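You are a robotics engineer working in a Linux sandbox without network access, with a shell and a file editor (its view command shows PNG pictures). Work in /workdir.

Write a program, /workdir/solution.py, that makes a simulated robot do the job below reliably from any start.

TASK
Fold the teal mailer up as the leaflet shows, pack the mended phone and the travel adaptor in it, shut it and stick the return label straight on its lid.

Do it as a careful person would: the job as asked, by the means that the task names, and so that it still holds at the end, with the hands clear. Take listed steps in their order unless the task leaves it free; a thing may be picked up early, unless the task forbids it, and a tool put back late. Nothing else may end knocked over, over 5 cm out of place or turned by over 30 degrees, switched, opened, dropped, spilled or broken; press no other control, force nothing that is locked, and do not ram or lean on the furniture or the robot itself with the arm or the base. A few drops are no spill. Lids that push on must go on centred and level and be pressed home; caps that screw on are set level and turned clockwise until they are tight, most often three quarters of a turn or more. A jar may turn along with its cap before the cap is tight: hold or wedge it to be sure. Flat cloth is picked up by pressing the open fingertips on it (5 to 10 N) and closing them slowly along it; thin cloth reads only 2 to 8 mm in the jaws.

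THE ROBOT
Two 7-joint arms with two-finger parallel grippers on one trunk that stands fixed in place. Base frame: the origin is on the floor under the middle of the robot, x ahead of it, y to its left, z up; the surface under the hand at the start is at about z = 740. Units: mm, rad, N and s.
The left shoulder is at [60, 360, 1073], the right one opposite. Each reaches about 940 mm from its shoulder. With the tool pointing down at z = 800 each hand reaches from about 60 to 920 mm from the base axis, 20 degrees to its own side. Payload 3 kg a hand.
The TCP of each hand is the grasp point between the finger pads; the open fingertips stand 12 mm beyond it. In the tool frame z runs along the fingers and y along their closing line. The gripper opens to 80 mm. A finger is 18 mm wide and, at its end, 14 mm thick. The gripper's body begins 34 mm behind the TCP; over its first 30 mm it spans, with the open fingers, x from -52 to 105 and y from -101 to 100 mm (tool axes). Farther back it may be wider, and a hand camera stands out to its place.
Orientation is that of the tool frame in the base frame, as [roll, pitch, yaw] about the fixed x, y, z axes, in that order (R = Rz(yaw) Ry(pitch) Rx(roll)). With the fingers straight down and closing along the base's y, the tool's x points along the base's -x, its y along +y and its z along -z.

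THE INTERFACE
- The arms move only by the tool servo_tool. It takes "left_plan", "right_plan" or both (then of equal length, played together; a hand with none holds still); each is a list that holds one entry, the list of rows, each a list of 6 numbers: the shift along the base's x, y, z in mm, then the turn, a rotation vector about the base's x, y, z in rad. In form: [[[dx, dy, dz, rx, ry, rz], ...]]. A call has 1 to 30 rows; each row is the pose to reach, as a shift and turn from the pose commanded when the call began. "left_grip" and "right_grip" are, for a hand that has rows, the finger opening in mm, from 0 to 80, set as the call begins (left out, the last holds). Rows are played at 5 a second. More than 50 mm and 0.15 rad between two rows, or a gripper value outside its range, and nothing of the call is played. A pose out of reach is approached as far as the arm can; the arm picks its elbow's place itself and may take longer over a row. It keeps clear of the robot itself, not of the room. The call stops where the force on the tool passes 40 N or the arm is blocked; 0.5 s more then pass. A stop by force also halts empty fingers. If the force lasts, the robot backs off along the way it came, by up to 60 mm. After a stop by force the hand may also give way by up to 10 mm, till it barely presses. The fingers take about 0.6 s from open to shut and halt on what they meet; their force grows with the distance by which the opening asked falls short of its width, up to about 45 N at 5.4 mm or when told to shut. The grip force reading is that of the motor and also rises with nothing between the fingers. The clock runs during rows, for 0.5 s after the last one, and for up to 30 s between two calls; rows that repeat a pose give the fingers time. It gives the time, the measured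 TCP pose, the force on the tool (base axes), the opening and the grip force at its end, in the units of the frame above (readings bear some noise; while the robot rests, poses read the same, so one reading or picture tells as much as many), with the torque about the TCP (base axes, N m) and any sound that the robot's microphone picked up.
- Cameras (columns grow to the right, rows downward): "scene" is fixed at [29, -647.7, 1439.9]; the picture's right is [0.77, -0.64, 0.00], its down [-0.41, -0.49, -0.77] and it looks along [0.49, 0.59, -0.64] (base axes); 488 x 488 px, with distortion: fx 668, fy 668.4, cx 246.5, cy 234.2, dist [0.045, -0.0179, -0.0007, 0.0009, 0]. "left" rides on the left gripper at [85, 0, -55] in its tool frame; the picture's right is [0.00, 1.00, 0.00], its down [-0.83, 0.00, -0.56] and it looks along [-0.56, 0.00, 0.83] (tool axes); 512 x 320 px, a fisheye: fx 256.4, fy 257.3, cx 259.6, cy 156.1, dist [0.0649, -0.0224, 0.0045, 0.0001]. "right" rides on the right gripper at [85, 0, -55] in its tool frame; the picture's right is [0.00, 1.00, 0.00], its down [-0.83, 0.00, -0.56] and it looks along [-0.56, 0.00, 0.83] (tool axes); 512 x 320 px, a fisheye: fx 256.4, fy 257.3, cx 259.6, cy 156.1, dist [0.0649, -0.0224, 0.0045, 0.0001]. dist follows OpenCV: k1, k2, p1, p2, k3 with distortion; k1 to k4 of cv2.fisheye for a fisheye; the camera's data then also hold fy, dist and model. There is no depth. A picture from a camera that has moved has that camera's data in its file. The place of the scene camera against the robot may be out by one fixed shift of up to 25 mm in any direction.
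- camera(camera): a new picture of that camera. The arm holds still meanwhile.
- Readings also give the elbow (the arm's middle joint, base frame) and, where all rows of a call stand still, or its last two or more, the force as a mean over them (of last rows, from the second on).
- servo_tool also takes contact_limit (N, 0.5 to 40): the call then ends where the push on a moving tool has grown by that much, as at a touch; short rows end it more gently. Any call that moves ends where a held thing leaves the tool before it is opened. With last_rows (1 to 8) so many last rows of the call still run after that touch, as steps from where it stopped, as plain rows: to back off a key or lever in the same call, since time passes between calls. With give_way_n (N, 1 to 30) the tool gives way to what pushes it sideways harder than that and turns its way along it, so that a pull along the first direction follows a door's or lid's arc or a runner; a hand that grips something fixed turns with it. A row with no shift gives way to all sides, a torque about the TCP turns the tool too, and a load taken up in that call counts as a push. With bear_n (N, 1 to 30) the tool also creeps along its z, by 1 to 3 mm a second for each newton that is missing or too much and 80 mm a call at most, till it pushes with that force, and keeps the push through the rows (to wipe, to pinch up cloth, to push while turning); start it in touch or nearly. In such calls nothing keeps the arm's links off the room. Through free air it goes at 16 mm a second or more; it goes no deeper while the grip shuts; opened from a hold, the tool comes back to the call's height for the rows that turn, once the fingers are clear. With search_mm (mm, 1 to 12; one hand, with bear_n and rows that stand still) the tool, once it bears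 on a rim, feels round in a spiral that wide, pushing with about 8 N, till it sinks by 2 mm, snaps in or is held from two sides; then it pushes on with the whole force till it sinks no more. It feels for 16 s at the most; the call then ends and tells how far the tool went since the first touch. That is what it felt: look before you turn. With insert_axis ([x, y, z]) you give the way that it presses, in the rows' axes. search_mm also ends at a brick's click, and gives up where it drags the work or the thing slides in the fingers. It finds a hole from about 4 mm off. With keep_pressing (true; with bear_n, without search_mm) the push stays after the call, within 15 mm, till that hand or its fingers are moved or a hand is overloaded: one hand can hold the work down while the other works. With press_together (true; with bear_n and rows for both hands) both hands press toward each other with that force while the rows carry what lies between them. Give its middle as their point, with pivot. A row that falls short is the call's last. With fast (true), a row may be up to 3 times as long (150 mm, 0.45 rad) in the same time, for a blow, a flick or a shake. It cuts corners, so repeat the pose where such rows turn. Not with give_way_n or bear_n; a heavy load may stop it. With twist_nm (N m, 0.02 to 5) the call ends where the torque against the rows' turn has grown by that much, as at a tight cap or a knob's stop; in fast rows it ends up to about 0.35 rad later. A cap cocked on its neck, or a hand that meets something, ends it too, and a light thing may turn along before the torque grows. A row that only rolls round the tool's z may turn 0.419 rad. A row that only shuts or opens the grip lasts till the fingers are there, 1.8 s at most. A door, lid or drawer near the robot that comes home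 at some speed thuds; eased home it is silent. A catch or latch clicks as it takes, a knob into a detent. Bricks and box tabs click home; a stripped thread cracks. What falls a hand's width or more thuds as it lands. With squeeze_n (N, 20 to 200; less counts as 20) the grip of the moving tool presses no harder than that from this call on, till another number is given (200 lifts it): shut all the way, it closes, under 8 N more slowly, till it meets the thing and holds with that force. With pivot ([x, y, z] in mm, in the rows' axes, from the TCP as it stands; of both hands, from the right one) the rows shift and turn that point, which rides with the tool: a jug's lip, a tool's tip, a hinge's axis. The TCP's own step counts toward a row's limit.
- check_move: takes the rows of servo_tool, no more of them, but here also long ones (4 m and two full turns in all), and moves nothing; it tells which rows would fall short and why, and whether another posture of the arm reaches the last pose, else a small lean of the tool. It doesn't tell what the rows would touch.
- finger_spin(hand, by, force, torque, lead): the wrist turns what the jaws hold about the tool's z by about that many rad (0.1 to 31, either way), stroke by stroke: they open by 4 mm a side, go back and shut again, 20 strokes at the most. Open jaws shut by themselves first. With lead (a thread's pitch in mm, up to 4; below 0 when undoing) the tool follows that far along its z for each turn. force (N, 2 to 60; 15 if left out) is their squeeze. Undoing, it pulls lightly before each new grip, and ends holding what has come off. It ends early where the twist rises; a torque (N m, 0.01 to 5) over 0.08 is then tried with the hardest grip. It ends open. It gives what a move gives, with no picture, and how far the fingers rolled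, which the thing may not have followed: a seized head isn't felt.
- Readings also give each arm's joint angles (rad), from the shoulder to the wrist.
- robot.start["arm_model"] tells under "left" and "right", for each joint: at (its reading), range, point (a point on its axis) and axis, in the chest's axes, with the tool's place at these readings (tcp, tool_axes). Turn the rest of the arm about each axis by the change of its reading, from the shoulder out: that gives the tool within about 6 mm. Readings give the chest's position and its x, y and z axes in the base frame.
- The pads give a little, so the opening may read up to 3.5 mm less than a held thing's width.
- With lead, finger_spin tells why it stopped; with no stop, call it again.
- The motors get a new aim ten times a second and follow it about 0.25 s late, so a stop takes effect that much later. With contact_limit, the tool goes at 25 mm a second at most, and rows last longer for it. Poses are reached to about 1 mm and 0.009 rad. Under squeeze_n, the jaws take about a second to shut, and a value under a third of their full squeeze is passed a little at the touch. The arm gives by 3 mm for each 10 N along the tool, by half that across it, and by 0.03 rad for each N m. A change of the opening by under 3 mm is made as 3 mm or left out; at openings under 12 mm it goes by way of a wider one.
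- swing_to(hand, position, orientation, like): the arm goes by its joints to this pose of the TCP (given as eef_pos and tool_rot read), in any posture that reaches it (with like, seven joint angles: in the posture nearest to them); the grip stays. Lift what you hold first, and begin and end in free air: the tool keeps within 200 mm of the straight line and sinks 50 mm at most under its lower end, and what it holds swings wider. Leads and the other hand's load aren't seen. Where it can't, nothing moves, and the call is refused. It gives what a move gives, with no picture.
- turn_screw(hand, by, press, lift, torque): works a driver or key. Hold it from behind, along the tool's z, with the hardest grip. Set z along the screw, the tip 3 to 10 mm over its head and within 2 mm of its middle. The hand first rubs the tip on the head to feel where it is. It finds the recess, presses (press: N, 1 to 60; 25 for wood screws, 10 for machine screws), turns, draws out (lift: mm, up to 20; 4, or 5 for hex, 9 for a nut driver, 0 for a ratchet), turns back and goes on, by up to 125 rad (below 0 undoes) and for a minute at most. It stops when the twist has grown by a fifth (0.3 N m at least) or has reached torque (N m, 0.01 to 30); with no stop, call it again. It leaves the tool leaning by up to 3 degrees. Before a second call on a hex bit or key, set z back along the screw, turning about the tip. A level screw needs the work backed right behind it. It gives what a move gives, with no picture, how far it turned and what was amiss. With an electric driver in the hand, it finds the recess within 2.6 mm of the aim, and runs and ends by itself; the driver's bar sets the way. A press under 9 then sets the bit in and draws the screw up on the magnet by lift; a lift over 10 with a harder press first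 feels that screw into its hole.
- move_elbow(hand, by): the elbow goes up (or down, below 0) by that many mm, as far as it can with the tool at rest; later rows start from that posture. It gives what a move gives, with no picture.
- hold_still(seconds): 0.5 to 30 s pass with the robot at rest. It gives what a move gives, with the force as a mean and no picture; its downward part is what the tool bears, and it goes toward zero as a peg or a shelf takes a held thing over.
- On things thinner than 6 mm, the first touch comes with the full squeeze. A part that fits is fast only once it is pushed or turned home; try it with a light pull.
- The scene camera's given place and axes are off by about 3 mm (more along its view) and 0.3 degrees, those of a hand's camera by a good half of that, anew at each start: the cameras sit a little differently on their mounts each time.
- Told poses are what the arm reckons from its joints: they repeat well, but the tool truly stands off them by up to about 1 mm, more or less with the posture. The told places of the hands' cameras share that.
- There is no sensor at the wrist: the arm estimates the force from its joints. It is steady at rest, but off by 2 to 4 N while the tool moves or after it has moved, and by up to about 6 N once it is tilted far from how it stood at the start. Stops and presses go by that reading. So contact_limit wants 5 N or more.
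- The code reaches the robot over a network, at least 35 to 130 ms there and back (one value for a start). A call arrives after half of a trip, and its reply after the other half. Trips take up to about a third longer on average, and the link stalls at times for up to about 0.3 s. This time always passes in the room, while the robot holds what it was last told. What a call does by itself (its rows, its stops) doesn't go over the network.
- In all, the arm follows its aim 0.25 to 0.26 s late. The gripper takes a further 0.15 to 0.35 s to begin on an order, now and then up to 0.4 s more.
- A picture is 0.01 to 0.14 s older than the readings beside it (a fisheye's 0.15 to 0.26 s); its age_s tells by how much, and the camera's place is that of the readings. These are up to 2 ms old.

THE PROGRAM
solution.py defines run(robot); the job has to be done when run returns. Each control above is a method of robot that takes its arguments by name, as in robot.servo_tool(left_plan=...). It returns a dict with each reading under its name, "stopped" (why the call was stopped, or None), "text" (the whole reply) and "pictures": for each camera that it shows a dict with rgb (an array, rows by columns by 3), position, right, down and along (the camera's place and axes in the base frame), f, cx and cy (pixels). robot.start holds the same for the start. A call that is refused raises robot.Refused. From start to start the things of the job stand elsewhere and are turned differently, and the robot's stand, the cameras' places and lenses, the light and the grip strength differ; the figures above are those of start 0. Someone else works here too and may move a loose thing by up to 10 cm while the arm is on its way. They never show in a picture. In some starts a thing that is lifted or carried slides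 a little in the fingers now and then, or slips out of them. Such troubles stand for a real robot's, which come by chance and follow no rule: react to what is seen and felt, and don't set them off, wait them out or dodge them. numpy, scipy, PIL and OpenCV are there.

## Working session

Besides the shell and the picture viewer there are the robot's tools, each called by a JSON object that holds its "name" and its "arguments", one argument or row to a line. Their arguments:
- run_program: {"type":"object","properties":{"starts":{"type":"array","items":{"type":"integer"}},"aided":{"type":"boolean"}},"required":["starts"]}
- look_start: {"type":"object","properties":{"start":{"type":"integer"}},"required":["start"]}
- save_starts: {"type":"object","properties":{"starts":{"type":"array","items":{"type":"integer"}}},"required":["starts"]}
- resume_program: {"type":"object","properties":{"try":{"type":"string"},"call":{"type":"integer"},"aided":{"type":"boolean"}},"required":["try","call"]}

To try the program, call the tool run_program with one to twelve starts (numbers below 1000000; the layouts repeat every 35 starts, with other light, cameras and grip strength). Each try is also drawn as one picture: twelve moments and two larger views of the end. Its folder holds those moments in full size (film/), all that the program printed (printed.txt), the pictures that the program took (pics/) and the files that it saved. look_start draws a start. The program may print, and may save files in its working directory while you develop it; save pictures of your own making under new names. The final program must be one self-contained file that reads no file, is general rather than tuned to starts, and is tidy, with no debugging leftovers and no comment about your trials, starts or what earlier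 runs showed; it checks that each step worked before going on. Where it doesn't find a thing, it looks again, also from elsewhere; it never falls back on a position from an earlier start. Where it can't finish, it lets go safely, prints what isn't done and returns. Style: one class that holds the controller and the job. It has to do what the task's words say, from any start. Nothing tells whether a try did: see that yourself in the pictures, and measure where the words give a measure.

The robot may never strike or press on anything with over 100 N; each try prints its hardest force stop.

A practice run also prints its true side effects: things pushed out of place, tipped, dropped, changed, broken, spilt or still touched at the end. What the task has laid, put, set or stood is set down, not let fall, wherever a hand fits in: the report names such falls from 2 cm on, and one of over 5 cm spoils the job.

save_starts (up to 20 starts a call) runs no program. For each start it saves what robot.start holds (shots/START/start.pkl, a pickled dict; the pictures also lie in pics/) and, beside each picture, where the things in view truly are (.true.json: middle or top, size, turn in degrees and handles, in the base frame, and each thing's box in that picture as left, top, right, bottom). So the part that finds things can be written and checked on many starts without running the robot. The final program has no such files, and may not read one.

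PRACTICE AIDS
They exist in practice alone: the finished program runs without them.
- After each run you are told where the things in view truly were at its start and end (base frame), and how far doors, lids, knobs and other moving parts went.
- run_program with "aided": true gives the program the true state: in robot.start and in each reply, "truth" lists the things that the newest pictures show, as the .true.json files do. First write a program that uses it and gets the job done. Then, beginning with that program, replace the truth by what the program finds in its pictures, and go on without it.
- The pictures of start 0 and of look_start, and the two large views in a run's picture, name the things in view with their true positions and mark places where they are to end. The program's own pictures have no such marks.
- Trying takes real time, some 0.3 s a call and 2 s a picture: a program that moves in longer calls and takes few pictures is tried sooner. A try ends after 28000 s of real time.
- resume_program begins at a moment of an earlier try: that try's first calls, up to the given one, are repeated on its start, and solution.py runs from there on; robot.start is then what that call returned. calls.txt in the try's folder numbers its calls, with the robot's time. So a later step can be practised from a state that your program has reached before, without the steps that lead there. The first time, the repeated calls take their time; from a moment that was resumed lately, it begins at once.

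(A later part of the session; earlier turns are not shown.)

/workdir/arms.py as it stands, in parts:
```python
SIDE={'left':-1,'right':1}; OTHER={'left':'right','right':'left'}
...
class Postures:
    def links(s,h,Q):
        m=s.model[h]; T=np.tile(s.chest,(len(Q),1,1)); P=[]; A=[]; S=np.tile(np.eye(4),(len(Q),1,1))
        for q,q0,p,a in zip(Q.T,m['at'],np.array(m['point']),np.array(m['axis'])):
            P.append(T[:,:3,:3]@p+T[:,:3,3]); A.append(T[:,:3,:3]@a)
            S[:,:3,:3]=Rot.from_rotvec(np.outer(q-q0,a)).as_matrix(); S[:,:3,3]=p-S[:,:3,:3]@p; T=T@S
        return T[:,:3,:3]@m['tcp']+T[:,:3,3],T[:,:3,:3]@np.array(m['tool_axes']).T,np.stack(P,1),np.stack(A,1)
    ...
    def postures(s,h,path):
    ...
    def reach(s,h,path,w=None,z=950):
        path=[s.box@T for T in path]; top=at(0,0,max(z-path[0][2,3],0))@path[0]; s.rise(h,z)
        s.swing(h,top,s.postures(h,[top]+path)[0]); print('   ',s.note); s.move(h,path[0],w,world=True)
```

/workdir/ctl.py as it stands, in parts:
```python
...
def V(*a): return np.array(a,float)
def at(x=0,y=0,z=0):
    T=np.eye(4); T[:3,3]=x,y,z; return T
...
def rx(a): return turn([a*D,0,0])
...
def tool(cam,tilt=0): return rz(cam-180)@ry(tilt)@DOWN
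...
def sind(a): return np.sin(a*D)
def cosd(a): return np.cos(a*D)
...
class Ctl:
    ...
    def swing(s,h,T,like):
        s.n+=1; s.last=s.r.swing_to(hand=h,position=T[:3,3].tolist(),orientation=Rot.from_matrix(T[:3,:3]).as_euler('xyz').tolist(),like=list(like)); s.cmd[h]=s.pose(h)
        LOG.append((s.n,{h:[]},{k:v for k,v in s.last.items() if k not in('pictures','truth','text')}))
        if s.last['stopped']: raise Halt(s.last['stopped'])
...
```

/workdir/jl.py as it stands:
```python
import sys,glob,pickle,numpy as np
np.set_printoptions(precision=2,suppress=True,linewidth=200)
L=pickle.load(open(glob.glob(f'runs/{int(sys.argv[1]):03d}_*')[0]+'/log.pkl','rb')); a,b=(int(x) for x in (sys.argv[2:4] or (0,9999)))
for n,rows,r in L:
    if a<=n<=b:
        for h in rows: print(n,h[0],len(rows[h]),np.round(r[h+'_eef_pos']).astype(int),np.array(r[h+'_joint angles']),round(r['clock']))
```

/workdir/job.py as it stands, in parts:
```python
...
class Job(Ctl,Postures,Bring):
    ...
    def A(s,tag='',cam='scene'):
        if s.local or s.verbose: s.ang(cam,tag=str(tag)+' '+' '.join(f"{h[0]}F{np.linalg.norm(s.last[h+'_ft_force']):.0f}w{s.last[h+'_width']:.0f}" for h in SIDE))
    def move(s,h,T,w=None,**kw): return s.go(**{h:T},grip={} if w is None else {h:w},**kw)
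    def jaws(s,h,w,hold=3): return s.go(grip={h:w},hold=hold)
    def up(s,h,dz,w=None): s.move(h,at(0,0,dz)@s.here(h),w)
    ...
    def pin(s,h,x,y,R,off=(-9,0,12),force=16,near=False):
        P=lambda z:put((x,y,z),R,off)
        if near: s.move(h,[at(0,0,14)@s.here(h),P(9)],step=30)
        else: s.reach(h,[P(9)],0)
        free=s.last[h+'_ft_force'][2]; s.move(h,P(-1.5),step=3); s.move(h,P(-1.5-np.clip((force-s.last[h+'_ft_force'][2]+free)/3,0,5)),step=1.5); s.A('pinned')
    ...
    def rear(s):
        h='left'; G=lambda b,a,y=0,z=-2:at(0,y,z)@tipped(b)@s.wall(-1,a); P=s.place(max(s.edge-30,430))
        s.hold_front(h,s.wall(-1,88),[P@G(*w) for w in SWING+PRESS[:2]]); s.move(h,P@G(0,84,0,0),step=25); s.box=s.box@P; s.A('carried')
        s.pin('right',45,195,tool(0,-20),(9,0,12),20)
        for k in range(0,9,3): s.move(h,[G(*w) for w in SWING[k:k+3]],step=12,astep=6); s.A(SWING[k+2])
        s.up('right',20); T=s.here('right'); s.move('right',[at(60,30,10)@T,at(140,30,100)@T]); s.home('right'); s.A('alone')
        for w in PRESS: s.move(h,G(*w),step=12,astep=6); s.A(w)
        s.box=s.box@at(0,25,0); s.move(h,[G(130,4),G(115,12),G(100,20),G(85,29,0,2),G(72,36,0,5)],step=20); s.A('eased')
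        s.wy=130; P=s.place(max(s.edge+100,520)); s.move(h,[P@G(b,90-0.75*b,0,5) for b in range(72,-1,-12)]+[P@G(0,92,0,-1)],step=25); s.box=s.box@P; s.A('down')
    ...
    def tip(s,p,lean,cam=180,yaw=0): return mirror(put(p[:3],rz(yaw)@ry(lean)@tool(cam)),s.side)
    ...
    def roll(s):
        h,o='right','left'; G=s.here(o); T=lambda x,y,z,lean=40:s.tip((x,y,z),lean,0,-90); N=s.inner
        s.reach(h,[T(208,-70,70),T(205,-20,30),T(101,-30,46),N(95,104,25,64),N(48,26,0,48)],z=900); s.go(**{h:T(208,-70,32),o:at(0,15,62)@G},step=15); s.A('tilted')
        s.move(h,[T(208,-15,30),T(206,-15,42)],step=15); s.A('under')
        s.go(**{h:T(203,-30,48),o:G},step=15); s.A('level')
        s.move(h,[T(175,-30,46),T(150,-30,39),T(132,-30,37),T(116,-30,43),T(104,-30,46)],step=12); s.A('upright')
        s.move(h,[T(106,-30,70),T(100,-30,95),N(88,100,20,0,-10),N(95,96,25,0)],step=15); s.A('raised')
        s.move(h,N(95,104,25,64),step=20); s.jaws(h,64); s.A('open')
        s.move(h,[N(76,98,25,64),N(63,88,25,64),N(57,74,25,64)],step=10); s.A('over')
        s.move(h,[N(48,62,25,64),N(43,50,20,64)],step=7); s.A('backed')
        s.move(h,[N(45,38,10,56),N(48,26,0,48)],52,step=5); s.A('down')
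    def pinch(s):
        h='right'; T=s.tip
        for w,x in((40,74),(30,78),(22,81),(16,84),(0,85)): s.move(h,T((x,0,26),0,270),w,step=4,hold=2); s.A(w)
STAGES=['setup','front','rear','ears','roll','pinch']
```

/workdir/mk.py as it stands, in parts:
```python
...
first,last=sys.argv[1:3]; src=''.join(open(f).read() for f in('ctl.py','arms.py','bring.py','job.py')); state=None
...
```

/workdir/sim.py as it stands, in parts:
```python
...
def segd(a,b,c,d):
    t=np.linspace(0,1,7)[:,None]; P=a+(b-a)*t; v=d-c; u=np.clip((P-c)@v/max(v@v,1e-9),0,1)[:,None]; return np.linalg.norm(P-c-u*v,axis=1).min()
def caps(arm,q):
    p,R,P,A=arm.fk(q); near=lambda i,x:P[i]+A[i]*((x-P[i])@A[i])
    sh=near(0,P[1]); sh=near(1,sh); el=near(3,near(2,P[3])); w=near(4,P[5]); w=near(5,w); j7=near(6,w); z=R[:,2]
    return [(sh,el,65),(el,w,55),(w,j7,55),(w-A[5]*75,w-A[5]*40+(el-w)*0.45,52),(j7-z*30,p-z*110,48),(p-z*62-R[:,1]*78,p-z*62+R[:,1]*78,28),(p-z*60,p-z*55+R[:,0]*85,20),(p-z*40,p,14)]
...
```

```bash
cd /workdir && cat > dev.py <<'E'
"""helpers: load a Job from a real run's checkpoint for offline inspection"""
import sys,glob,pickle; from sim import *
exec(''.join(open(f).read() for f in('ctl.py','arms.py','bring.py','job.py')))
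def load(run,stage):
    d=glob.glob(f'runs/{run:03d}_*')[0]; b=Job.__new__(Job); b.__dict__.update(pickle.load(open(f'{d}/{stage}.pkl','rb')))
    L=[r for n,rows,r in pickle.load(open(d+'/log.pkl','rb')) if n<=b.n]; b.last=L[-1]; return b
def gaps(b,ql,qr):
    st={'arm_model':b.model,'chest position':b.chest[:3,3],'chest axes':b.chest[:3,:3].T}
    C={h:caps(Arm(st,h),np.array(q)) for h,q in(('left',ql),('right',qr))}
    return sorted((round(segd(a,bb,c,d)-rr-t),'UFWBLPCT'[i]+'UFWBLPCT'[j]) for i,(a,bb,rr) in enumerate(C['left']) for j,(c,d,t) in enumerate(C['right']))[:3]
E
cat > t4.py <<'E'
from dev import *
np.set_printoptions(precision=2)
s=load(47,'ears'); h='right'
fe=lambda a,z=42:s.tip((84.9+42*cosd(a),-51.5+42*sind(a),z),35,0,-20)
be=lambda a,B=70:s.tip(at(0,51.5,1.5)@rx(B)@V(84.9+42*cosd(a),31,42*sind(a),1),35,0,-20-0.3*max(a,0))
path=[s.box@T for T in [fe(-40,90),fe(-40),fe(118),be(-55),be(130)]]; top=at(0,0,max(950-path[0][2,3],0))@path[0]
Q=s.postures(h,[top]+path); print(s.note,top)
for q in Q[:40:3]: print(q,s.links(h,q[None])[2][0,3],gaps(s,s.last['left_joint angles'],q))
print(s.model['right']['range'])
E
python3 t4.py
```

```text
right margin 0.36 out 295 [-0.81, 0.65, 1.35, 2.48, -1.28, 0.18, 0.36] [[ -0.28  -0.94   0.2  439.15]
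 [ -0.77   0.34   0.54   6.46]
 [ -0.57  -0.    -0.82 950.  ]
 [  0.     0.     0.     1.  ]]
[-0.81  0.65  1.35  2.48 -1.28  0.18  0.36] [ 260.04 -453.29 1313.61] [(161, 'LT'), (175, 'WT'), (182, 'PT')]
[ 0.82  0.04  0.03  2.47  1.33  0.22 -1.64] [ 123.62 -289.04 1385.24] [(161, 'LT'), (175, 'WT'), (182, 'PT')]
[ 0.88  0.04 -0.03  2.47  1.34  0.22 -1.64] [ 123.09 -288.54 1385.23] [(161, 'LT'), (175, 'WT'), (182, 'PT')]
[ 0.95  0.04 -0.1   2.47  1.34  0.22 -1.65] [ 122.46 -287.94 1385.22] [(161, 'LT'), (175, 'WT'), (182, 'PT')]
[ 1.09  0.04 -0.24  2.47  1.34  0.23 -1.65] [ 121.13 -286.68 1385.19] [(161, 'LT'), (175, 'WT'), (182, 'PT')]
[ 1.32  0.05 -0.48  2.47  1.36  0.24 -1.65] [ 118.61 -284.3  1385.11] [(161, 'LT'), (175, 'WT'), (182, 'PT')]
[ 1.39  0.05 -0.55  2.47  1.36  0.24 -1.66] [ 117.78 -283.51 1385.07] [(161, 'LT'), (175, 'WT'), (182, 'PT')]
[ 1.51  0.05 -0.67  2.47  1.37  0.25 -1.66] [ 116.13 -281.96 1384.99] [(161, 'LT'), (175, 'WT'), (182, 'PT')]
[-0.88 -0.33  1.68  2.46  1.56  0.51 -1.71] [  52.79 -221.67 1368.63] [(161, 'LT'), (175, 'WT'), (182, 'PT')]
[ 0.53  0.04  0.31  2.47  1.32  0.21 -1.64] [ 126.25 -291.53 1385.25] [(161, 'LT'), (175, 'WT'), (182, 'PT')]
[-0.84 -0.64  1.58  2.46  1.7   0.78 -1.69] [  -4.49 -163.7  1325.77] [(161, 'LT'), (175, 'WT'), (182, 'PT')]
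[ 0.5   0.04  0.35  2.47  1.32  0.21 -1.64] [ 126.58 -291.85 1385.25] [(161, 'LT'), (175, 'WT'), (182, 'PT')]
[-0.69  0.3   1.48  2.59  0.51 -0.03 -1.04] [ 190.67 -361.49 1372.19] [(161, 'LT'), (175, 'WT'), (182, 'PT')]
[-0.68  0.29  1.49  2.58  0.61 -0.02 -1.12] [ 187.54 -357.17 1373.53] [(161, 'LT'), (175, 'WT'), (182, 'PT')]
[[-2.86234, 2.86234], [-1.72788, 1.72788], [-2.86234, 2.86234], [0.10472, 3.03687], [-2.86234, 2.86234], [-0.57596, 3.12414], [-3.64774, 2.07694]]
```

```bash
cd /workdir && python3 - <<'E'
s=open('arms.py').read()
s=s.replace("""        s.swing(h,top,s.postures(h,[top]+path)[0]); print('   ',s.note); s.move(h,path[0],w,world=True)
""","""        for out in(0,100,200):
            stage=at(0,-SIDE[h]*out,out/4)@top; Q=s.postures(h,[stage,top]+path); print('   ',s.note)
            try: s.swing(h,stage,Q[0]); break
            except s.r.Refused as e: s.n-=1; print('    refused',e)
        s.move(h,[top,path[0]],w,world=True)
""")
open('arms.py','w').write(s)
s=open('job.py').read()
s=s.replace("s.pin('right',45,195,tool(0,-20),(9,0,12),20)","s.pin('right',45,195,rx(-12)@tool(0,-20),(9,0,12),20)")
open('job.py','w').write(s)
E
python3 mk.py ears pinch 47
```

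```text
resume 047_start33 call 73
```

{"name": "resume_program", "arguments": {
  "try": "047_start33",
  "call": 73,
  "aided": true
}}

```text
start 33: the program ran to its end; ended at 156 s after 43 calls; force stops 0; side effects: ret box front is still touched; ret box right front ear is still touched; ret box right inner is still touched; picture: runs/048_start33/film.png
truly, at the start (base frame, mm): teal mailer middle [545.0, 33.0, 741.0], turned -99.0 degrees; mended phone middle [655.0, 378.0, 748.0], turned 86.0 degrees; teal mailer inside top [549.0, 32.0, 743.0], turned -99.0 degrees; travel adaptor middle [496.0, 517.0, 751.0], turned 148.0 degrees; return label middle [546.0, -275.0, 815.0], turned -81.0 degrees; label feeder middle [596.0, -267.0, 777.0], turned -81.0 degrees; teal mailer right lid wing middle [692.0, -92.0, 741.0], turned to 0.0 degrees (shut 90.0, open 0.0); teal mailer right back ear middle [609.0, -86.0, 741.0], turned to 0.0 degrees (shut 90.0, open 0.0); teal mailer right wall top middle [521.0, -120.0, 741.0], turned to -0.0 degrees (shut 90.0, open 0.0); teal mailer right outer wall middle [526.0, -86.0, 741.0], turned to -0.0 degrees (shut 90.0, open 0.0); teal mailer right inner wall middle [516.0, -154.0, 741.0], turned to -0.0 degrees (shut 90.0, open 0.0); teal mailer lid middle [707.0, 7.0, 741.0], turned to -0.0 degrees (shut 90.0, open 0.0); teal mailer left inner wall middle [574.0, 219.0, 741.0], turned to -0.0 degrees (shut 90.0, open 0.0); teal mailer back wall middle [627.0, 20.0, 741.0], turned to -0.0 degrees (shut 90.0, open 0.0); teal mailer left wall top middle [569.0, 186.0, 741.0], turned to -0.0 degrees (shut 90.0, open 0.0); teal mailer tuck flap middle [784.0, -5.0, 741.0], turned to -0.0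 degrees (shut 90.0, open 0.0)
truly, at the end (base frame, mm): teal mailer middle [522.0, 129.0, 741.0], turned -90.0 degrees; mended phone middle [655.0, 378.0, 748.0], turned 86.0 degrees; teal mailer inside top [526.0, 129.0, 743.0], turned -90.0 degrees; travel adaptor middle [496.0, 517.0, 751.0], turned 148.0 degrees; teal mailer right front ear middle [495.0, 44.0, 771.0], turned to 90.5 degrees (shut 90.0, open 0.0); teal mailer left front ear middle [471.0, 236.0, 772.0], turned to 1.1 degrees (shut 90.0, open 0.0); teal mailer right outer wall middle [523.0, 9.0, 742.0], turned to 0.2 degrees (shut 90.0, open 0.0); teal mailer right back ear middle [571.0, 37.0, 778.0], turned to 72.2 degrees (shut 90.0, open 0.0); teal mailer front wall middle [471.0, 128.0, 773.0], turned to 91.0 degrees (shut 90.0, open 0.0); teal mailer right inner wall middle [524.0, -26.0, 779.0], turned to 3.6 degrees (shut 90.0, open 0.0); teal mailer right wall top middle [524.0, -23.0, 745.0], turned to 82.1 degrees (shut 90.0, open 0.0); teal mailer left outer wall middle [521.0, 249.0, 742.0], turned to 0.4 degrees (shut 90.0, open 0.0); teal mailer back wall middle [590.0, 129.0, 769.0], turned to 59.7 degrees (shut 90.0, open 0.0); teal mailer left wall top middle [521.0, 284.0, 742.0], turned to 0.0 degrees (shut 90.0, open 0.0); teal mailer left back ear middle [588.0, 237.0, 767.0], turned to 0.1 degrees (shut 90.0, open 0.0); teal mailer right lid wing middle [631.0, 30.0, 839.0], turned to 0.8 degrees (shut 90.0, open 0.0)
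truly, parts that move: teal mailer right lid wing turns from 90 (shut) to 0 (open) degrees: 0 at the start, 0 to 0.8 on the way, 0.8 at the end; teal mailer right back ear turns from 90 (shut) to 0 (open) degrees: 0 at the start, 0 to 139 on the way, 72.2 at the end; teal mailer right wall top turns from 90 (shut) to 0 (open) degrees: -0 at the start, -0.1 to 134.2 on the way, 82.1 at the end; teal mailer right outer wall turns from 90 (shut) to 0 (open) degrees: -0 at the start, -0.6 to 21.4 on the way, 0.2 at the end; teal mailer right inner wall turns from 90 (shut) to 0 (open) degrees: -0 at the start, -0.1 to 9.4 on the way, 3.6 at the end; teal mailer lid turns from 90 (shut) to 0 (open) degrees: -0 at the start, -0 to 10.8 on the way, -0 at the end; teal mailer left inner wall turns from 90 (shut) to 0 (open) degrees: -0 at the start, -0 to -0 on the way, -0 at the end; teal mailer back wall turns from 90 (shut) to 0 (open) degrees: -0 at the start, -1.4 to 137.6 on the way, 59.7 at the end
== ears 73 100
    right margin 0.36 out 295 [-0.81, 0.65, 1.35, 2.48, -1.28, 0.18, 0.36]
[78] front ear lF10w3 rF6w0 B=62 F=91 rfe=145 | base [1. 2. 1.] yaw -90.0 tilt 0
[80] behind lF15w4 rF5w0 F=92 rbe=33 rfe=74 | base [-7.  8.  1.] yaw -84.0 tilt 0
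[82] back ear lF11w3 rF3w0 B=62 F=91 rbe=139 rfe=74 | base [1. 2. 2.] yaw -89.0 tilt 0
[84] ears lF9w3 rF1w0 F=91 rbe=72 rfe=74 | base [1. 2. 2.] yaw -90.0 tilt 0
== roll 84 118
    right margin 0.40 out 46 [2.2, 0.74, -1.15, 2.54, 1.64, 0.0, -0.38]
[89] tilted lF1w3 rF3w0 B=59 F=57 rfe=74 | base [ 2.  7. 32.] yaw -90.0 tilt 35
[91] under lF1w3 rF2w0 F=57 rbe=72 rfe=74 rO=6 | base [ 2.  7. 32.] yaw -90.0 tilt 35
[93] level lF11w3 rF4w0 B=59 F=88 rfe=74 rI=9 rO=21 rT=11 | base [1. 7. 3.] yaw -88.0 tilt 1
[95] upright lF13w3 rF11w0 B=59 F=90 rbe=96 rfe=116 rI=7 rO=19 rT=134 | base [-4.  7.  1.] yaw -87.0 tilt 0
[97] raised lF11w3 rF3w0 F=91 rbe=72 rfe=74 rI=2 rO=7 rT=70 | base [1. 3. 1.] yaw -89.0 tilt 0
[100] open lF11w3 rF1w64 F=91 rbe=72 rfe=74 rI=2 rO=6 rT=68 | base [1. 3. 1.] yaw -90.0 tilt 0
[102] over lF11w3 rF2w64 B=60 F=91 rbe=72 rfe=74 rI=2 rO=2 rT=73 | base [1. 2. 1.] yaw -90.0 tilt 0
[104] backed lF8w3 rF27w64 B=60 F=91 rbe=72 rfe=74 rI=4 rT=85 | base [1. 2. 2.] yaw -90.0 tilt 0
[106] down lF11w3 rF2w52 B=60 F=91 rbe=72 rfe=77 rI=4 rT=94 | base [1. 2. 1.] yaw -90.0 tilt 0
== pinch 106 148
[108] 40 lF11w3 rF2w40 B=60 F=91 rbe=72 rfe=83 rI=4 rT=92 | base [1. 2. 1.] yaw -90.0 tilt 0
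[110] 30 lF11w3 rF2w30 B=60 F=91 rbe=72 rfe=84 rI=4 rT=89 | base [1. 2. 1.] yaw -90.0 tilt 0
[112] 22 lF10w3 rF1w22 B=60 F=91 rbe=72 rfe=85 rI=4 rT=86 | base [1. 2. 1.] yaw -90.0 tilt 0
[114] 16 lF11w3 rF3w16 B=60 F=91 rbe=72 rfe=84 rI=4 rT=84 | base [1. 2. 1.] yaw -90.0 tilt 0
[116] 0 lF11w3 rF2w3 B=60 F=91 rbe=72 rfe=90 rI=4 rT=82 | base [1. 2. 1.] yaw -90.0 tilt 0
```

View /workdir/runs/048_start33/film.png

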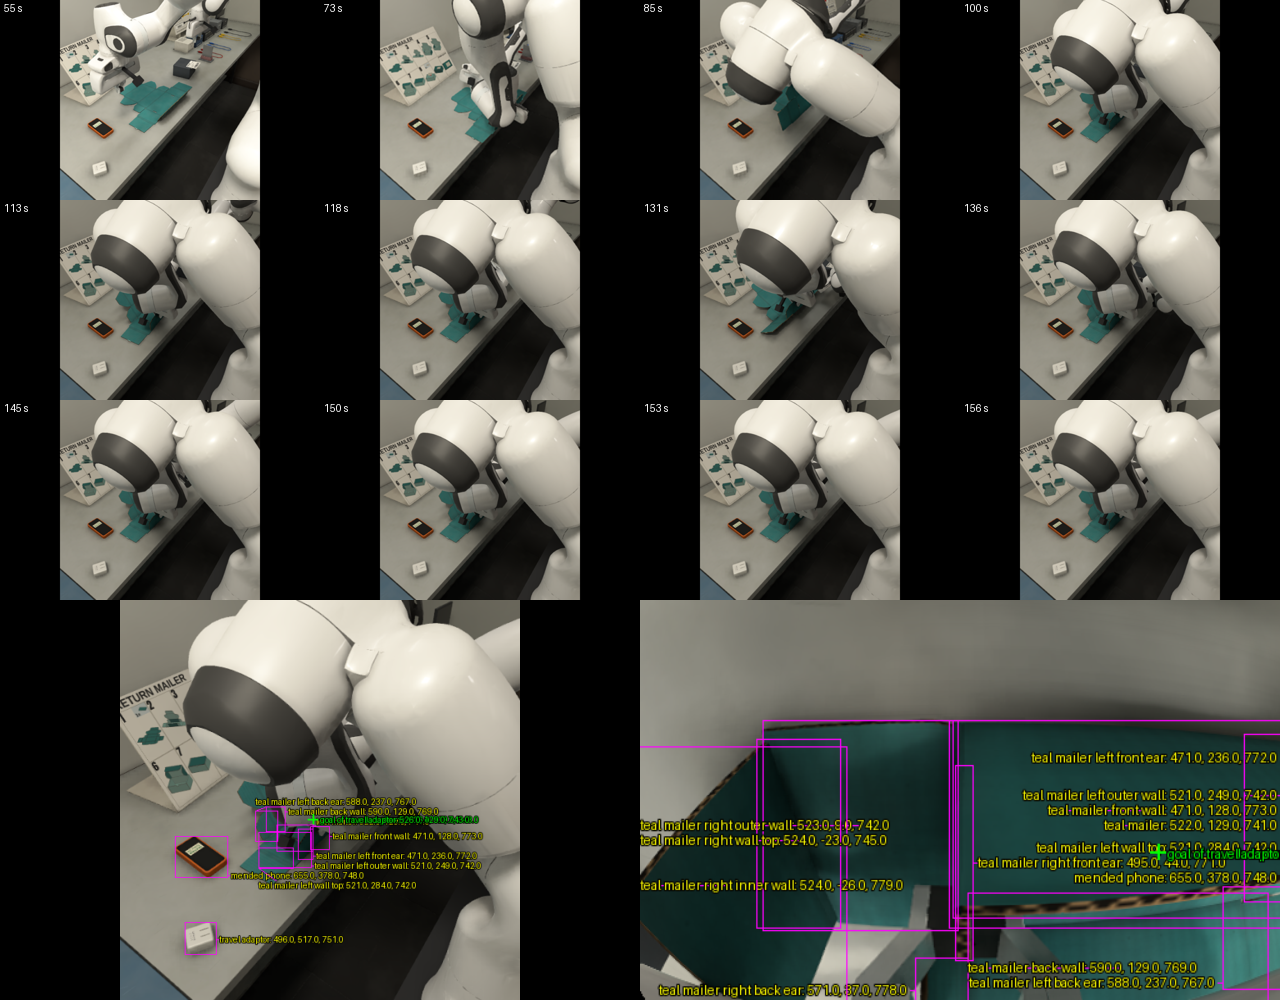

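```bash
cd /workdir; ls runs/048_start33/pics | head -50; python3 jl.py 48 73 120
```

```text
092_scene.json
092_scene.png
098_scene.json
098_scene.png
100_scene.json
100_scene.png
102_scene.json
102_scene.png
104_scene.json
104_scene.png
110_scene.json
110_scene.png
112_scene.json
112_scene.png
114_scene.json
114_scene.png
116_scene.json
116_scene.png
118_scene.json
118_scene.png
121_scene.json
121_scene.png
123_scene.json
123_scene.png
125_scene.json
125_scene.png
127_scene.json
127_scene.png
129_scene.json
129_scene.png
131_scene.json
131_scene.png
133_scene.json
133_scene.png
135_scene.json
135_scene.png
137_scene.json
137_scene.png
74 r 0 [438   7 950] [-0.8   0.62  1.34  2.48 -1.25  0.16  0.34] 103
75 r 5 [440   6 839] [-0.47  0.82  0.95  2.28 -2.01  0.12  0.95] 105
76 r 4 [440   6 792] [-0.46  0.99  0.92  2.23 -2.18  0.21  0.99] 106
77 r 10 [504  58 792] [-0.2   0.97  0.76  1.99 -1.81  0.08  0.74] 109
79 r 15 [613  12 769] [-0.33  1.16  0.8   1.85 -1.23  0.14 -0.03] 112
81 r 12 [548  71 790] [-0.17  1.    0.89  1.94 -2.04  0.58  1.59] 116
83 r 8 [554 -33 810] [-0.34  0.86  0.71  2.04 -1.94  0.03  0.99] 118
85 r 4 [554 -34 900] [-0.51  0.65  0.9   2.25 -1.29  0.05  0.43] 120
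86 r 0 [442 -78 900] [ 2.17  0.69 -1.12  2.54  1.62 -0.04 -0.38] 126
87 r 4 [443 -78 819] [ 2.15  1.09 -1.03  2.41  2.12  0.18 -0.6 ] 127
88 l 7 [486 192 848] [-1.04  0.63  1.2   2.52 -0.74  0.48 -0.79] 129
88 r 7 [443 -78 781] [ 2.13  1.21 -0.97  2.35  2.22  0.22 -0.61] 129
90 r 7 [498 -76 791] [ 2.    1.24 -1.01  2.26  2.14  0.27 -0.62] 131
92 l 7 [471 192 789] [-0.81  0.66  0.9   2.53 -0.91  0.3  -0.68] 134
92 r 7 [483 -73 796] [ 2.04  1.2  -1.01  2.29  2.12  0.24 -0.6 ] 134
94 r 9 [483  23 795] [ 1.94  1.1  -0.88  2.16  1.5   0.06 -0.03] 136
96 r 12 [520  30 846] [ 1.52  0.7  -0.91  2.08  1.43  0.81 -0.34] 140
98 r 4 [520   1 842] [ 1.5   0.67 -0.91  2.13  1.43  0.81 -0.4 ] 141
99 r 4 [520   1 842] [ 1.5   0.67 -0.91  2.13  1.43  0.81 -0.4 ] 143
101 r 6 [520  38 811] [ 1.48  0.78 -0.84  2.03  1.5   0.8  -0.37] 145
103 r 4 [522  52 800] [ 1.52  0.85 -0.85  1.97  1.36  0.78 -0.18] 147
105 r 3 [520  58 778] [ 1.59  1.03 -0.94  1.84  1.08  0.89  0.12] 148
107 r 3 [520  56 778] [ 1.59  1.02 -0.94  1.84  1.08  0.89  0.12] 150
109 r 3 [520  52 778] [ 1.59  1.02 -0.94  1.85  1.08  0.89  0.11] 151
111 r 3 [520  49 778] [ 1.59  1.02 -0.94  1.86  1.08  0.88  0.1 ] 153
113 r 3 [520  46 778] [ 1.59  1.01 -0.94  1.87  1.08  0.88  0.1 ] 154
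115 r 3 [520  44 778] [ 1.59  1.01 -0.94  1.87  1.08  0.88  0.09] 155
```

```bash
cd /workdir && python3 - <<'E'
s=open('job.py').read()
a=s.index("        s.move(h,[T(175,-30,46)"); b=s.index("    def pinch(s):")
s=s[:a]+"""        for p in((195,-30,52),(179,-30,67),(157,-30,88),(131,-30,98),(112,-30,98),(100,-30,98)): s.move(h,T(*p),step=12); s.A(p)
        s.move(h,[N(88,100,20,0,-10)],step=15); s.A('raised')
        s.move(h,N(90,104,25,64),step=20); s.A('open')
        for p in((76,98,25),(63,88,25),(57,74,25),(48,62,25),(43,50,20)): s.move(h,N(*p,64),step=10); s.A(p)
        s.move(h,N(45,38,10,56),52,step=5); s.A('down'); s.move(h,N(48,26,0,48),52,step=5); s.A('down')
"""+s[b:]
s=s.replace("s.move(h,N(90,104,25,64),step=20)","s.move(h,N(90,104,25,64),64,step=8)")
open('job.py','w').write(s)
E
python3 mk.py roll pinch 48
```

```text
resume 048_start33 call 84
```

{"name": "resume_program", "arguments": {
  "try": "048_start33",
  "call": 84,
  "aided": true
}}

```text
start 33: the program ran to its end; ended at 162 s after 49 calls; force stops 0; side effects: ret box front is still touched; ret box right side is still touched; ret box right inner is still touched; picture: runs/049_start33/film.png
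truly, at the start (base frame, mm): teal mailer middle [545.0, 33.0, 741.0], turned -99.0 degrees; mended phone middle [655.0, 378.0, 748.0], turned 86.0 degrees; teal mailer inside top [549.0, 32.0, 743.0], turned -99.0 degrees; travel adaptor middle [496.0, 517.0, 751.0], turned 148.0 degrees; return label middle [546.0, -275.0, 815.0], turned -81.0 degrees; label feeder middle [596.0, -267.0, 777.0], turned -81.0 degrees; teal mailer right lid wing middle [692.0, -92.0, 741.0], turned to 0.0 degrees (shut 90.0, open 0.0); teal mailer right back ear middle [609.0, -86.0, 741.0], turned to 0.0 degrees (shut 90.0, open 0.0); teal mailer right wall top middle [521.0, -120.0, 741.0], turned to -0.0 degrees (shut 90.0, open 0.0); teal mailer right outer wall middle [526.0, -86.0, 741.0], turned to -0.0 degrees (shut 90.0, open 0.0); teal mailer right inner wall middle [516.0, -154.0, 741.0], turned to -0.0 degrees (shut 90.0, open 0.0); teal mailer lid middle [707.0, 7.0, 741.0], turned to -0.0 degrees (shut 90.0, open 0.0); teal mailer left inner wall middle [574.0, 219.0, 741.0], turned to -0.0 degrees (shut 90.0, open 0.0); teal mailer back wall middle [627.0, 20.0, 741.0], turned to -0.0 degrees (shut 90.0, open 0.0); teal mailer left wall top middle [569.0, 186.0, 741.0], turned to -0.0 degrees (shut 90.0, open 0.0); teal mailer tuck flap middle [784.0, -5.0, 741.0], turned to -0.0 degrees (shut 90.0, open 0.0)
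truly, at the end (base frame, mm): teal mailer middle [522.0, 129.0, 741.0], turned -90.0 degrees; mended phone middle [655.0, 378.0, 748.0], turned 86.0 degrees; teal mailer inside top [526.0, 129.0, 743.0], turned -90.0 degrees; travel adaptor middle [496.0, 517.0, 751.0], turned 148.0 degrees; teal mailer right inner wall middle [523.0, 47.0, 777.0], turned to 116.9 degrees (shut 90.0, open 0.0); teal mailer right outer wall middle [523.0, 41.0, 773.0], turned to 90.2 degrees (shut 90.0, open 0.0); teal mailer right front ear middle [494.0, 44.0, 771.0], turned to 89.7 degrees (shut 90.0, open 0.0); teal mailer right wall top middle [523.0, 44.0, 806.0], turned to 62.9 degrees (shut 90.0, open 0.0); teal mailer left front ear middle [470.0, 236.0, 772.0], turned to 1.0 degrees (shut 90.0, open 0.0); teal mailer right back ear middle [569.0, 45.0, 779.0], turned to 90.0 degrees (shut 90.0, open 0.0); teal mailer front wall middle [471.0, 129.0, 773.0], turned to 91.1 degrees (shut 90.0, open 0.0); teal mailer left outer wall middle [521.0, 249.0, 742.0], turned to 0.7 degrees (shut 90.0, open 0.0); teal mailer back wall middle [589.0, 130.0, 769.0], turned to 60.7 degrees (shut 90.0, open 0.0); teal mailer left wall top middle [521.0, 284.0, 742.0], turned to 0.0 degrees (shut 90.0, open 0.0); teal mailer right lid wing middle [629.0, 30.0, 840.0], turned to 0.9 degrees (shut 90.0, open 0.0); teal mailer left back ear middle [587.0, 237.0, 768.0], turned to 0.1 degrees (shut 90.0, open 0.0)
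truly, parts that move: teal mailer right lid wing turns from 90 (shut) to 0 (open) degrees: 0 at the start, 0 to 0.9 on the way, 0.9 at the end; teal mailer right back ear turns from 90 (shut) to 0 (open) degrees: 0 at the start, 0 to 139.3 on the way, 90 at the end; teal mailer right wall top turns from 90 (shut) to 0 (open) degrees: -0 at the start, -0.1 to 74.1 on the way, 62.9 at the end; teal mailer right outer wall turns from 90 (shut) to 0 (open) degrees: -0 at the start, -0 to 90.4 on the way, 90.2 at the end; teal mailer right inner wall turns from 90 (shut) to 0 (open) degrees: -0 at the start, -0.1 to 116.9 on the way, 116.9 at the end; teal mailer lid turns from 90 (shut) to 0 (open) degrees: -0 at the start, -0.1 to 0.4 on the way, -0.1 at the end; teal mailer left inner wall turns from 90 (shut) to 0 (open) degrees: -0 at the start, -0 to -0 on the way, -0 at the end; teal mailer back wall turns from 90 (shut) to 0 (open) degrees: -0 at the start, -0 to 62.5 on the way, 60.7 at the end
== roll 84 119
    right margin 0.40 out 46 [2.2, 0.74, -1.15, 2.54, 1.64, 0.0, -0.38]
[89] tilted lF2w3 rF2w0 B=59 F=57 rfe=74 | base [ 2.  7. 32.] yaw -90.0 tilt 35
[91] under lF1w3 rF2w0 F=57 rbe=72 rfe=74 rO=6 | base [ 2.  7. 32.] yaw -90.0 tilt 35
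[93] level lF11w3 rF2w0 B=60 F=87 rfe=74 rI=9 rO=22 rT=11 | base [2. 7. 4.] yaw -88.0 tilt 1
[95] (195, -30, 52) lF10w3 rF4w0 B=60 F=87 rfe=75 rI=13 rO=23 rT=15 | base [1. 7. 3.] yaw -88.0 tilt 1
[97] (179, -30, 67) lF11w4 rF5w0 B=60 F=87 rbe=72 rfe=77 rI=13 rO=29 rT=26 | base [0. 8. 3.] yaw -88.0 tilt 1
[99] (157, -30, 88) lF10w3 rF3w0 B=60 F=90 rbe=72 rfe=86 rI=6 rO=52 rT=17 | base [0. 6. 2.] yaw -88.0 tilt 1
[101] (131, -30, 98) lF10w3 rF5w0 B=60 F=90 rbe=76 rfe=88 rI=6 rO=66 rT=16 | base [0. 7. 2.] yaw -88.0 tilt 1
[103] (112, -30, 98) lF11w3 rF6w0 B=60 F=90 rbe=83 rfe=89 rI=5 rO=79 rT=15 | base [0. 5. 2.] yaw -88.0 tilt 0
[105] (100, -30, 98) lF10w3 rF4w0 B=60 F=90 rbe=88 rfe=89 rI=4 rO=87 rT=14 | base [1. 4. 2.] yaw -89.0 tilt 0
[107] raised lF11w3 rF3w0 F=91 rbe=90 rfe=90 rI=5 rO=90 rT=16 | base [1. 3. 2.] yaw -90.0 tilt 0
[109] open lF10w3 rF1w64 F=91 rbe=89 rfe=89 rI=5 rO=89 rT=15 | base [1. 2. 2.] yaw -90.0 tilt 0
[111] (76, 98, 25) lF11w3 rF3w64 F=91 rbe=90 rfe=90 rI=11 rO=90 rT=25 | base [1. 2. 2.] yaw -90.0 tilt 0
[113] (63, 88, 25) lF10w3 rF5w64 F=91 rbe=90 rfe=90 rI=12 rO=90 rT=44 | base [1. 2. 1.] yaw -90.0 tilt 0
[115] (57, 74, 25) lF10w3 rF6w64 B=60 F=91 rbe=90 rfe=90 rI=25 rO=90 rT=55 | base [1. 2. 1.] yaw -90.0 tilt 0
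[117] (48, 62, 25) lF10w3 rF4w64 B=60 F=91 rbe=91 rfe=90 rI=44 rO=90 rT=57 | base [1. 2. 1.] yaw -90.0 tilt 0
[119] (43, 50, 20) lF11w3 rF2w64 B=60 F=91 rbe=90 rfe=89 rI=51 rO=89 rT=64 | base [1. 2. 1.] yaw -90.0 tilt 0
[121] down lF10w3 rF3w52 B=60 F=91 rbe=88 rfe=89 rI=57 rO=87 rT=74 | base [1. 2. 1.] yaw -90.0 tilt 0
[123] down lF11w3 rF3w52 B=60 F=91 rbe=88 rfe=89 rI=66 rO=87 rT=73 | base [1. 2. 1.] yaw -90.0 tilt 0
== pinch 123 154
[125] 40 lF10w3 rF3w40 B=60 F=91 rbe=88 rfe=89 rI=73 rO=88 rT=72 | base [1. 2. 1.] yaw -90.0 tilt 0
[127] 30 lF10w3 rF1w28 B=60 F=91 rbe=89 rfe=89 rI=86 rO=89 rT=70 | base [1. 2. 1.] yaw -90.0 tilt 0
[129] 22 lF10w3 rF2w22 B=60 F=91 rbe=89 rfe=89 rI=97 rO=89 rT=66 | base [1. 2. 1.] yaw -90.0 tilt 0
[131] 16 lF11w3 rF2w17 B=61 F=91 rbe=89 rfe=89 rI=105 rO=89 rT=65 | base [1. 2. 2.] yaw -90.0 tilt 0
[133] 0 lF12w3 rF3w9 B=61 F=91 rbe=90 rfe=90 rI=117 rO=90 rT=63 | base [1. 2. 1.] yaw -90.0 tilt 0
```

```bash
cd /workdir && cp runs/049_start33/end.pkl runs/049_start33/test.pkl && python3 - <<'E'
s=open('job.py').read()
s=s.replace("STAGES=['setup','front','rear','ears','roll','pinch']","""    def test(s):
        h='right'; T=s.tip
        s.move(h,T((85,0,26),0,270),12,hold=4); s.A('loose')
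        for z in(23,21,19,17): s.move(h,T((85,0,z),0,270),step=2); s.A(z); print(s.last[h+'_ft_force'],s.last[h+'_eef_pos'])
        s.jaws(h,0); s.A('shut'); s.move(h,T((85,0,15),0,270),step=2); s.A(15); s.jaws(h,30); s.A('open'); s.up(h,60); s.A('up','right')
STAGES=['setup','front','rear','ears','roll','pinch','test']""")
open('job.py','w').write(s)
E
python3 mk.py test test 49
```

```text
resume 049_start33 call 133
```

{"name": "resume_program", "arguments": {
  "try": "049_start33",
  "call": 133,
  "aided": true
}}

```text
start 33: the program ran to its end; ended at 176 s after 18 calls; force stops 0; side effects: ret box front is still touched; ret box right inner is still touched; picture: runs/050_start33/film.png
truly, at the start (base frame, mm): teal mailer middle [545.0, 33.0, 741.0], turned -99.0 degrees; mended phone middle [655.0, 378.0, 748.0], turned 86.0 degrees; teal mailer inside top [549.0, 32.0, 743.0], turned -99.0 degrees; travel adaptor middle [496.0, 517.0, 751.0], turned 148.0 degrees; return label middle [546.0, -275.0, 815.0], turned -81.0 degrees; label feeder middle [596.0, -267.0, 777.0], turned -81.0 degrees; teal mailer right lid wing middle [692.0, -92.0, 741.0], turned to 0.0 degrees (shut 90.0, open 0.0); teal mailer right back ear middle [609.0, -86.0, 741.0], turned to 0.0 degrees (shut 90.0, open 0.0); teal mailer right wall top middle [521.0, -120.0, 741.0], turned to -0.0 degrees (shut 90.0, open 0.0); teal mailer right outer wall middle [526.0, -86.0, 741.0], turned to -0.0 degrees (shut 90.0, open 0.0); teal mailer right inner wall middle [516.0, -154.0, 741.0], turned to -0.0 degrees (shut 90.0, open 0.0); teal mailer lid middle [707.0, 7.0, 741.0], turned to -0.0 degrees (shut 90.0, open 0.0); teal mailer left inner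 wall middle [574.0, 219.0, 741.0], turned to -0.0 degrees (shut 90.0, open 0.0); teal mailer back wall middle [627.0, 20.0, 741.0], turned to -0.0 degrees (shut 90.0, open 0.0); teal mailer left wall top middle [569.0, 186.0, 741.0], turned to -0.0 degrees (shut 90.0, open 0.0); teal mailer tuck flap middle [784.0, -5.0, 741.0], turned to -0.0 degrees (shut 90.0, open 0.0)
truly, at the end (base frame, mm): teal mailer middle [522.0, 128.0, 741.0], turned -90.0 degrees; mended phone middle [655.0, 378.0, 748.0], turned 86.0 degrees; teal mailer inside top [526.0, 128.0, 743.0], turned -90.0 degrees; travel adaptor middle [496.0, 517.0, 751.0], turned 148.0 degrees; return label middle [546.0, -275.0, 815.0], turned -81.0 degrees; teal mailer right inner wall middle [522.0, 33.0, 806.0], turned to 73.3 degrees (shut 90.0, open 0.0); teal mailer left front ear middle [471.0, 235.0, 772.0], turned to 1.0 degrees (shut 90.0, open 0.0); teal mailer right wall top middle [522.0, 3.0, 796.0], turned to 39.8 degrees (shut 90.0, open 0.0); teal mailer right front ear middle [494.0, 42.0, 771.0], turned to 87.4 degrees (shut 90.0, open 0.0); teal mailer right outer wall middle [522.0, 21.0, 767.0], turned to 53.7 degrees (shut 90.0, open 0.0); teal mailer front wall middle [471.0, 128.0, 773.0], turned to 91.2 degrees (shut 90.0, open 0.0); teal mailer right back ear middle [569.0, 36.0, 778.0], turned to 71.9 degrees (shut 90.0, open 0.0); teal mailer left outer wall middle [521.0, 248.0, 742.0], turned to 0.7 degrees (shut 90.0, open 0.0); teal mailer right lid wing middle [628.0, 29.0, 840.0], turned to 0.9 degrees (shut 90.0, open 0.0); teal mailer left wall top middle [521.0, 283.0, 742.0], turned to 0.0 degrees (shut 90.0, open 0.0); teal mailer back wall middle [588.0, 128.0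, 769.0], turned to 61.1 degrees (shut 90.0, open 0.0)
truly, parts that move: teal mailer right lid wing turns from 90 (shut) to 0 (open) degrees: 0 at the start, 0 to 0.9 on the way, 0.9 at the end; teal mailer right back ear turns from 90 (shut) to 0 (open) degrees: 0 at the start, 0 to 91.8 on the way, 71.9 at the end; teal mailer right wall top turns from 90 (shut) to 0 (open) degrees: -0 at the start, -0.1 to 74.2 on the way, 39.8 at the end; teal mailer right outer wall turns from 90 (shut) to 0 (open) degrees: -0 at the start, -0 to 90.4 on the way, 53.7 at the end; teal mailer right inner wall turns from 90 (shut) to 0 (open) degrees: -0 at the start, -0.1 to 121.4 on the way, 73.3 at the end; teal mailer lid turns from 90 (shut) to 0 (open) degrees: -0 at the start, -0.1 to -0 on the way, -0.1 at the end; teal mailer left inner wall turns from 90 (shut) to 0 (open) degrees: -0 at the start, -0 to -0 on the way, -0 at the end; teal mailer back wall turns from 90 (shut) to 0 (open) degrees: -0 at the start, -0 to 61.1 on the way, 61.1 at the end
== test 133 162
[135] loose lF10w3 rF2w12 B=61 F=91 rbe=90 rfe=90 rI=118 rO=90 rT=56 | base [1. 2. 1.] yaw -90.0 tilt 0
[137] 23 lF9w3 rF3w12 B=61 F=91 rbe=90 rfe=90 rI=119 rO=90 rT=56 | base [1. 2. 1.] yaw -90.0 tilt 0
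[1.1, 0.2, 3.1] [520.3, 45.1, 776.2]
[139] 21 lF9w3 rF7w12 B=61 F=91 rbe=90 rfe=90 rI=119 rO=90 rT=56 | base [1. 2. 1.] yaw -90.0 tilt 0
[-1.0, -1.5, 7.1] [520.3, 45.2, 775.5]
[141] 19 lF9w3 rF11w12 B=61 F=91 rbe=90 rfe=90 rI=119 rO=90 rT=56 | base [1. 2. 1.] yaw -90.0 tilt 0
[-2.2, -2.7, 10.4] [520.3, 45.3, 775.5]
[143] 17 lF9w3 rF16w13 B=61 F=91 rbe=90 rfe=90 rI=118 rO=90 rT=56 | base [1. 2. 1.] yaw -90.0 tilt 0
[-3.8, -3.8, 14.9] [520.5, 45.3, 775.4]
[145] shut lF10w3 rF16w9 B=61 F=91 rbe=90 rfe=90 rI=121 rO=90 rT=58 | base [1. 2. 1.] yaw -89.0 tilt 0
[147] 15 lF10w3 rF20w9 B=61 F=91 rbe=90 rfe=90 rI=121 rO=90 rT=58 | base [1. 2. 1.] yaw -89.0 tilt 0
[149] open lF9w3 rF1w30 B=61 F=91 rbe=89 rfe=89 rI=112 rO=89 rT=54 | base [1. 2. 1.] yaw -90.0 tilt 0
[151] up lF11w3 rF1w30 B=61 F=91 rbe=72 rfe=87 rI=73 rO=54 rT=40 | base [2. 2. 2.] yaw -90.0 tilt 0
```

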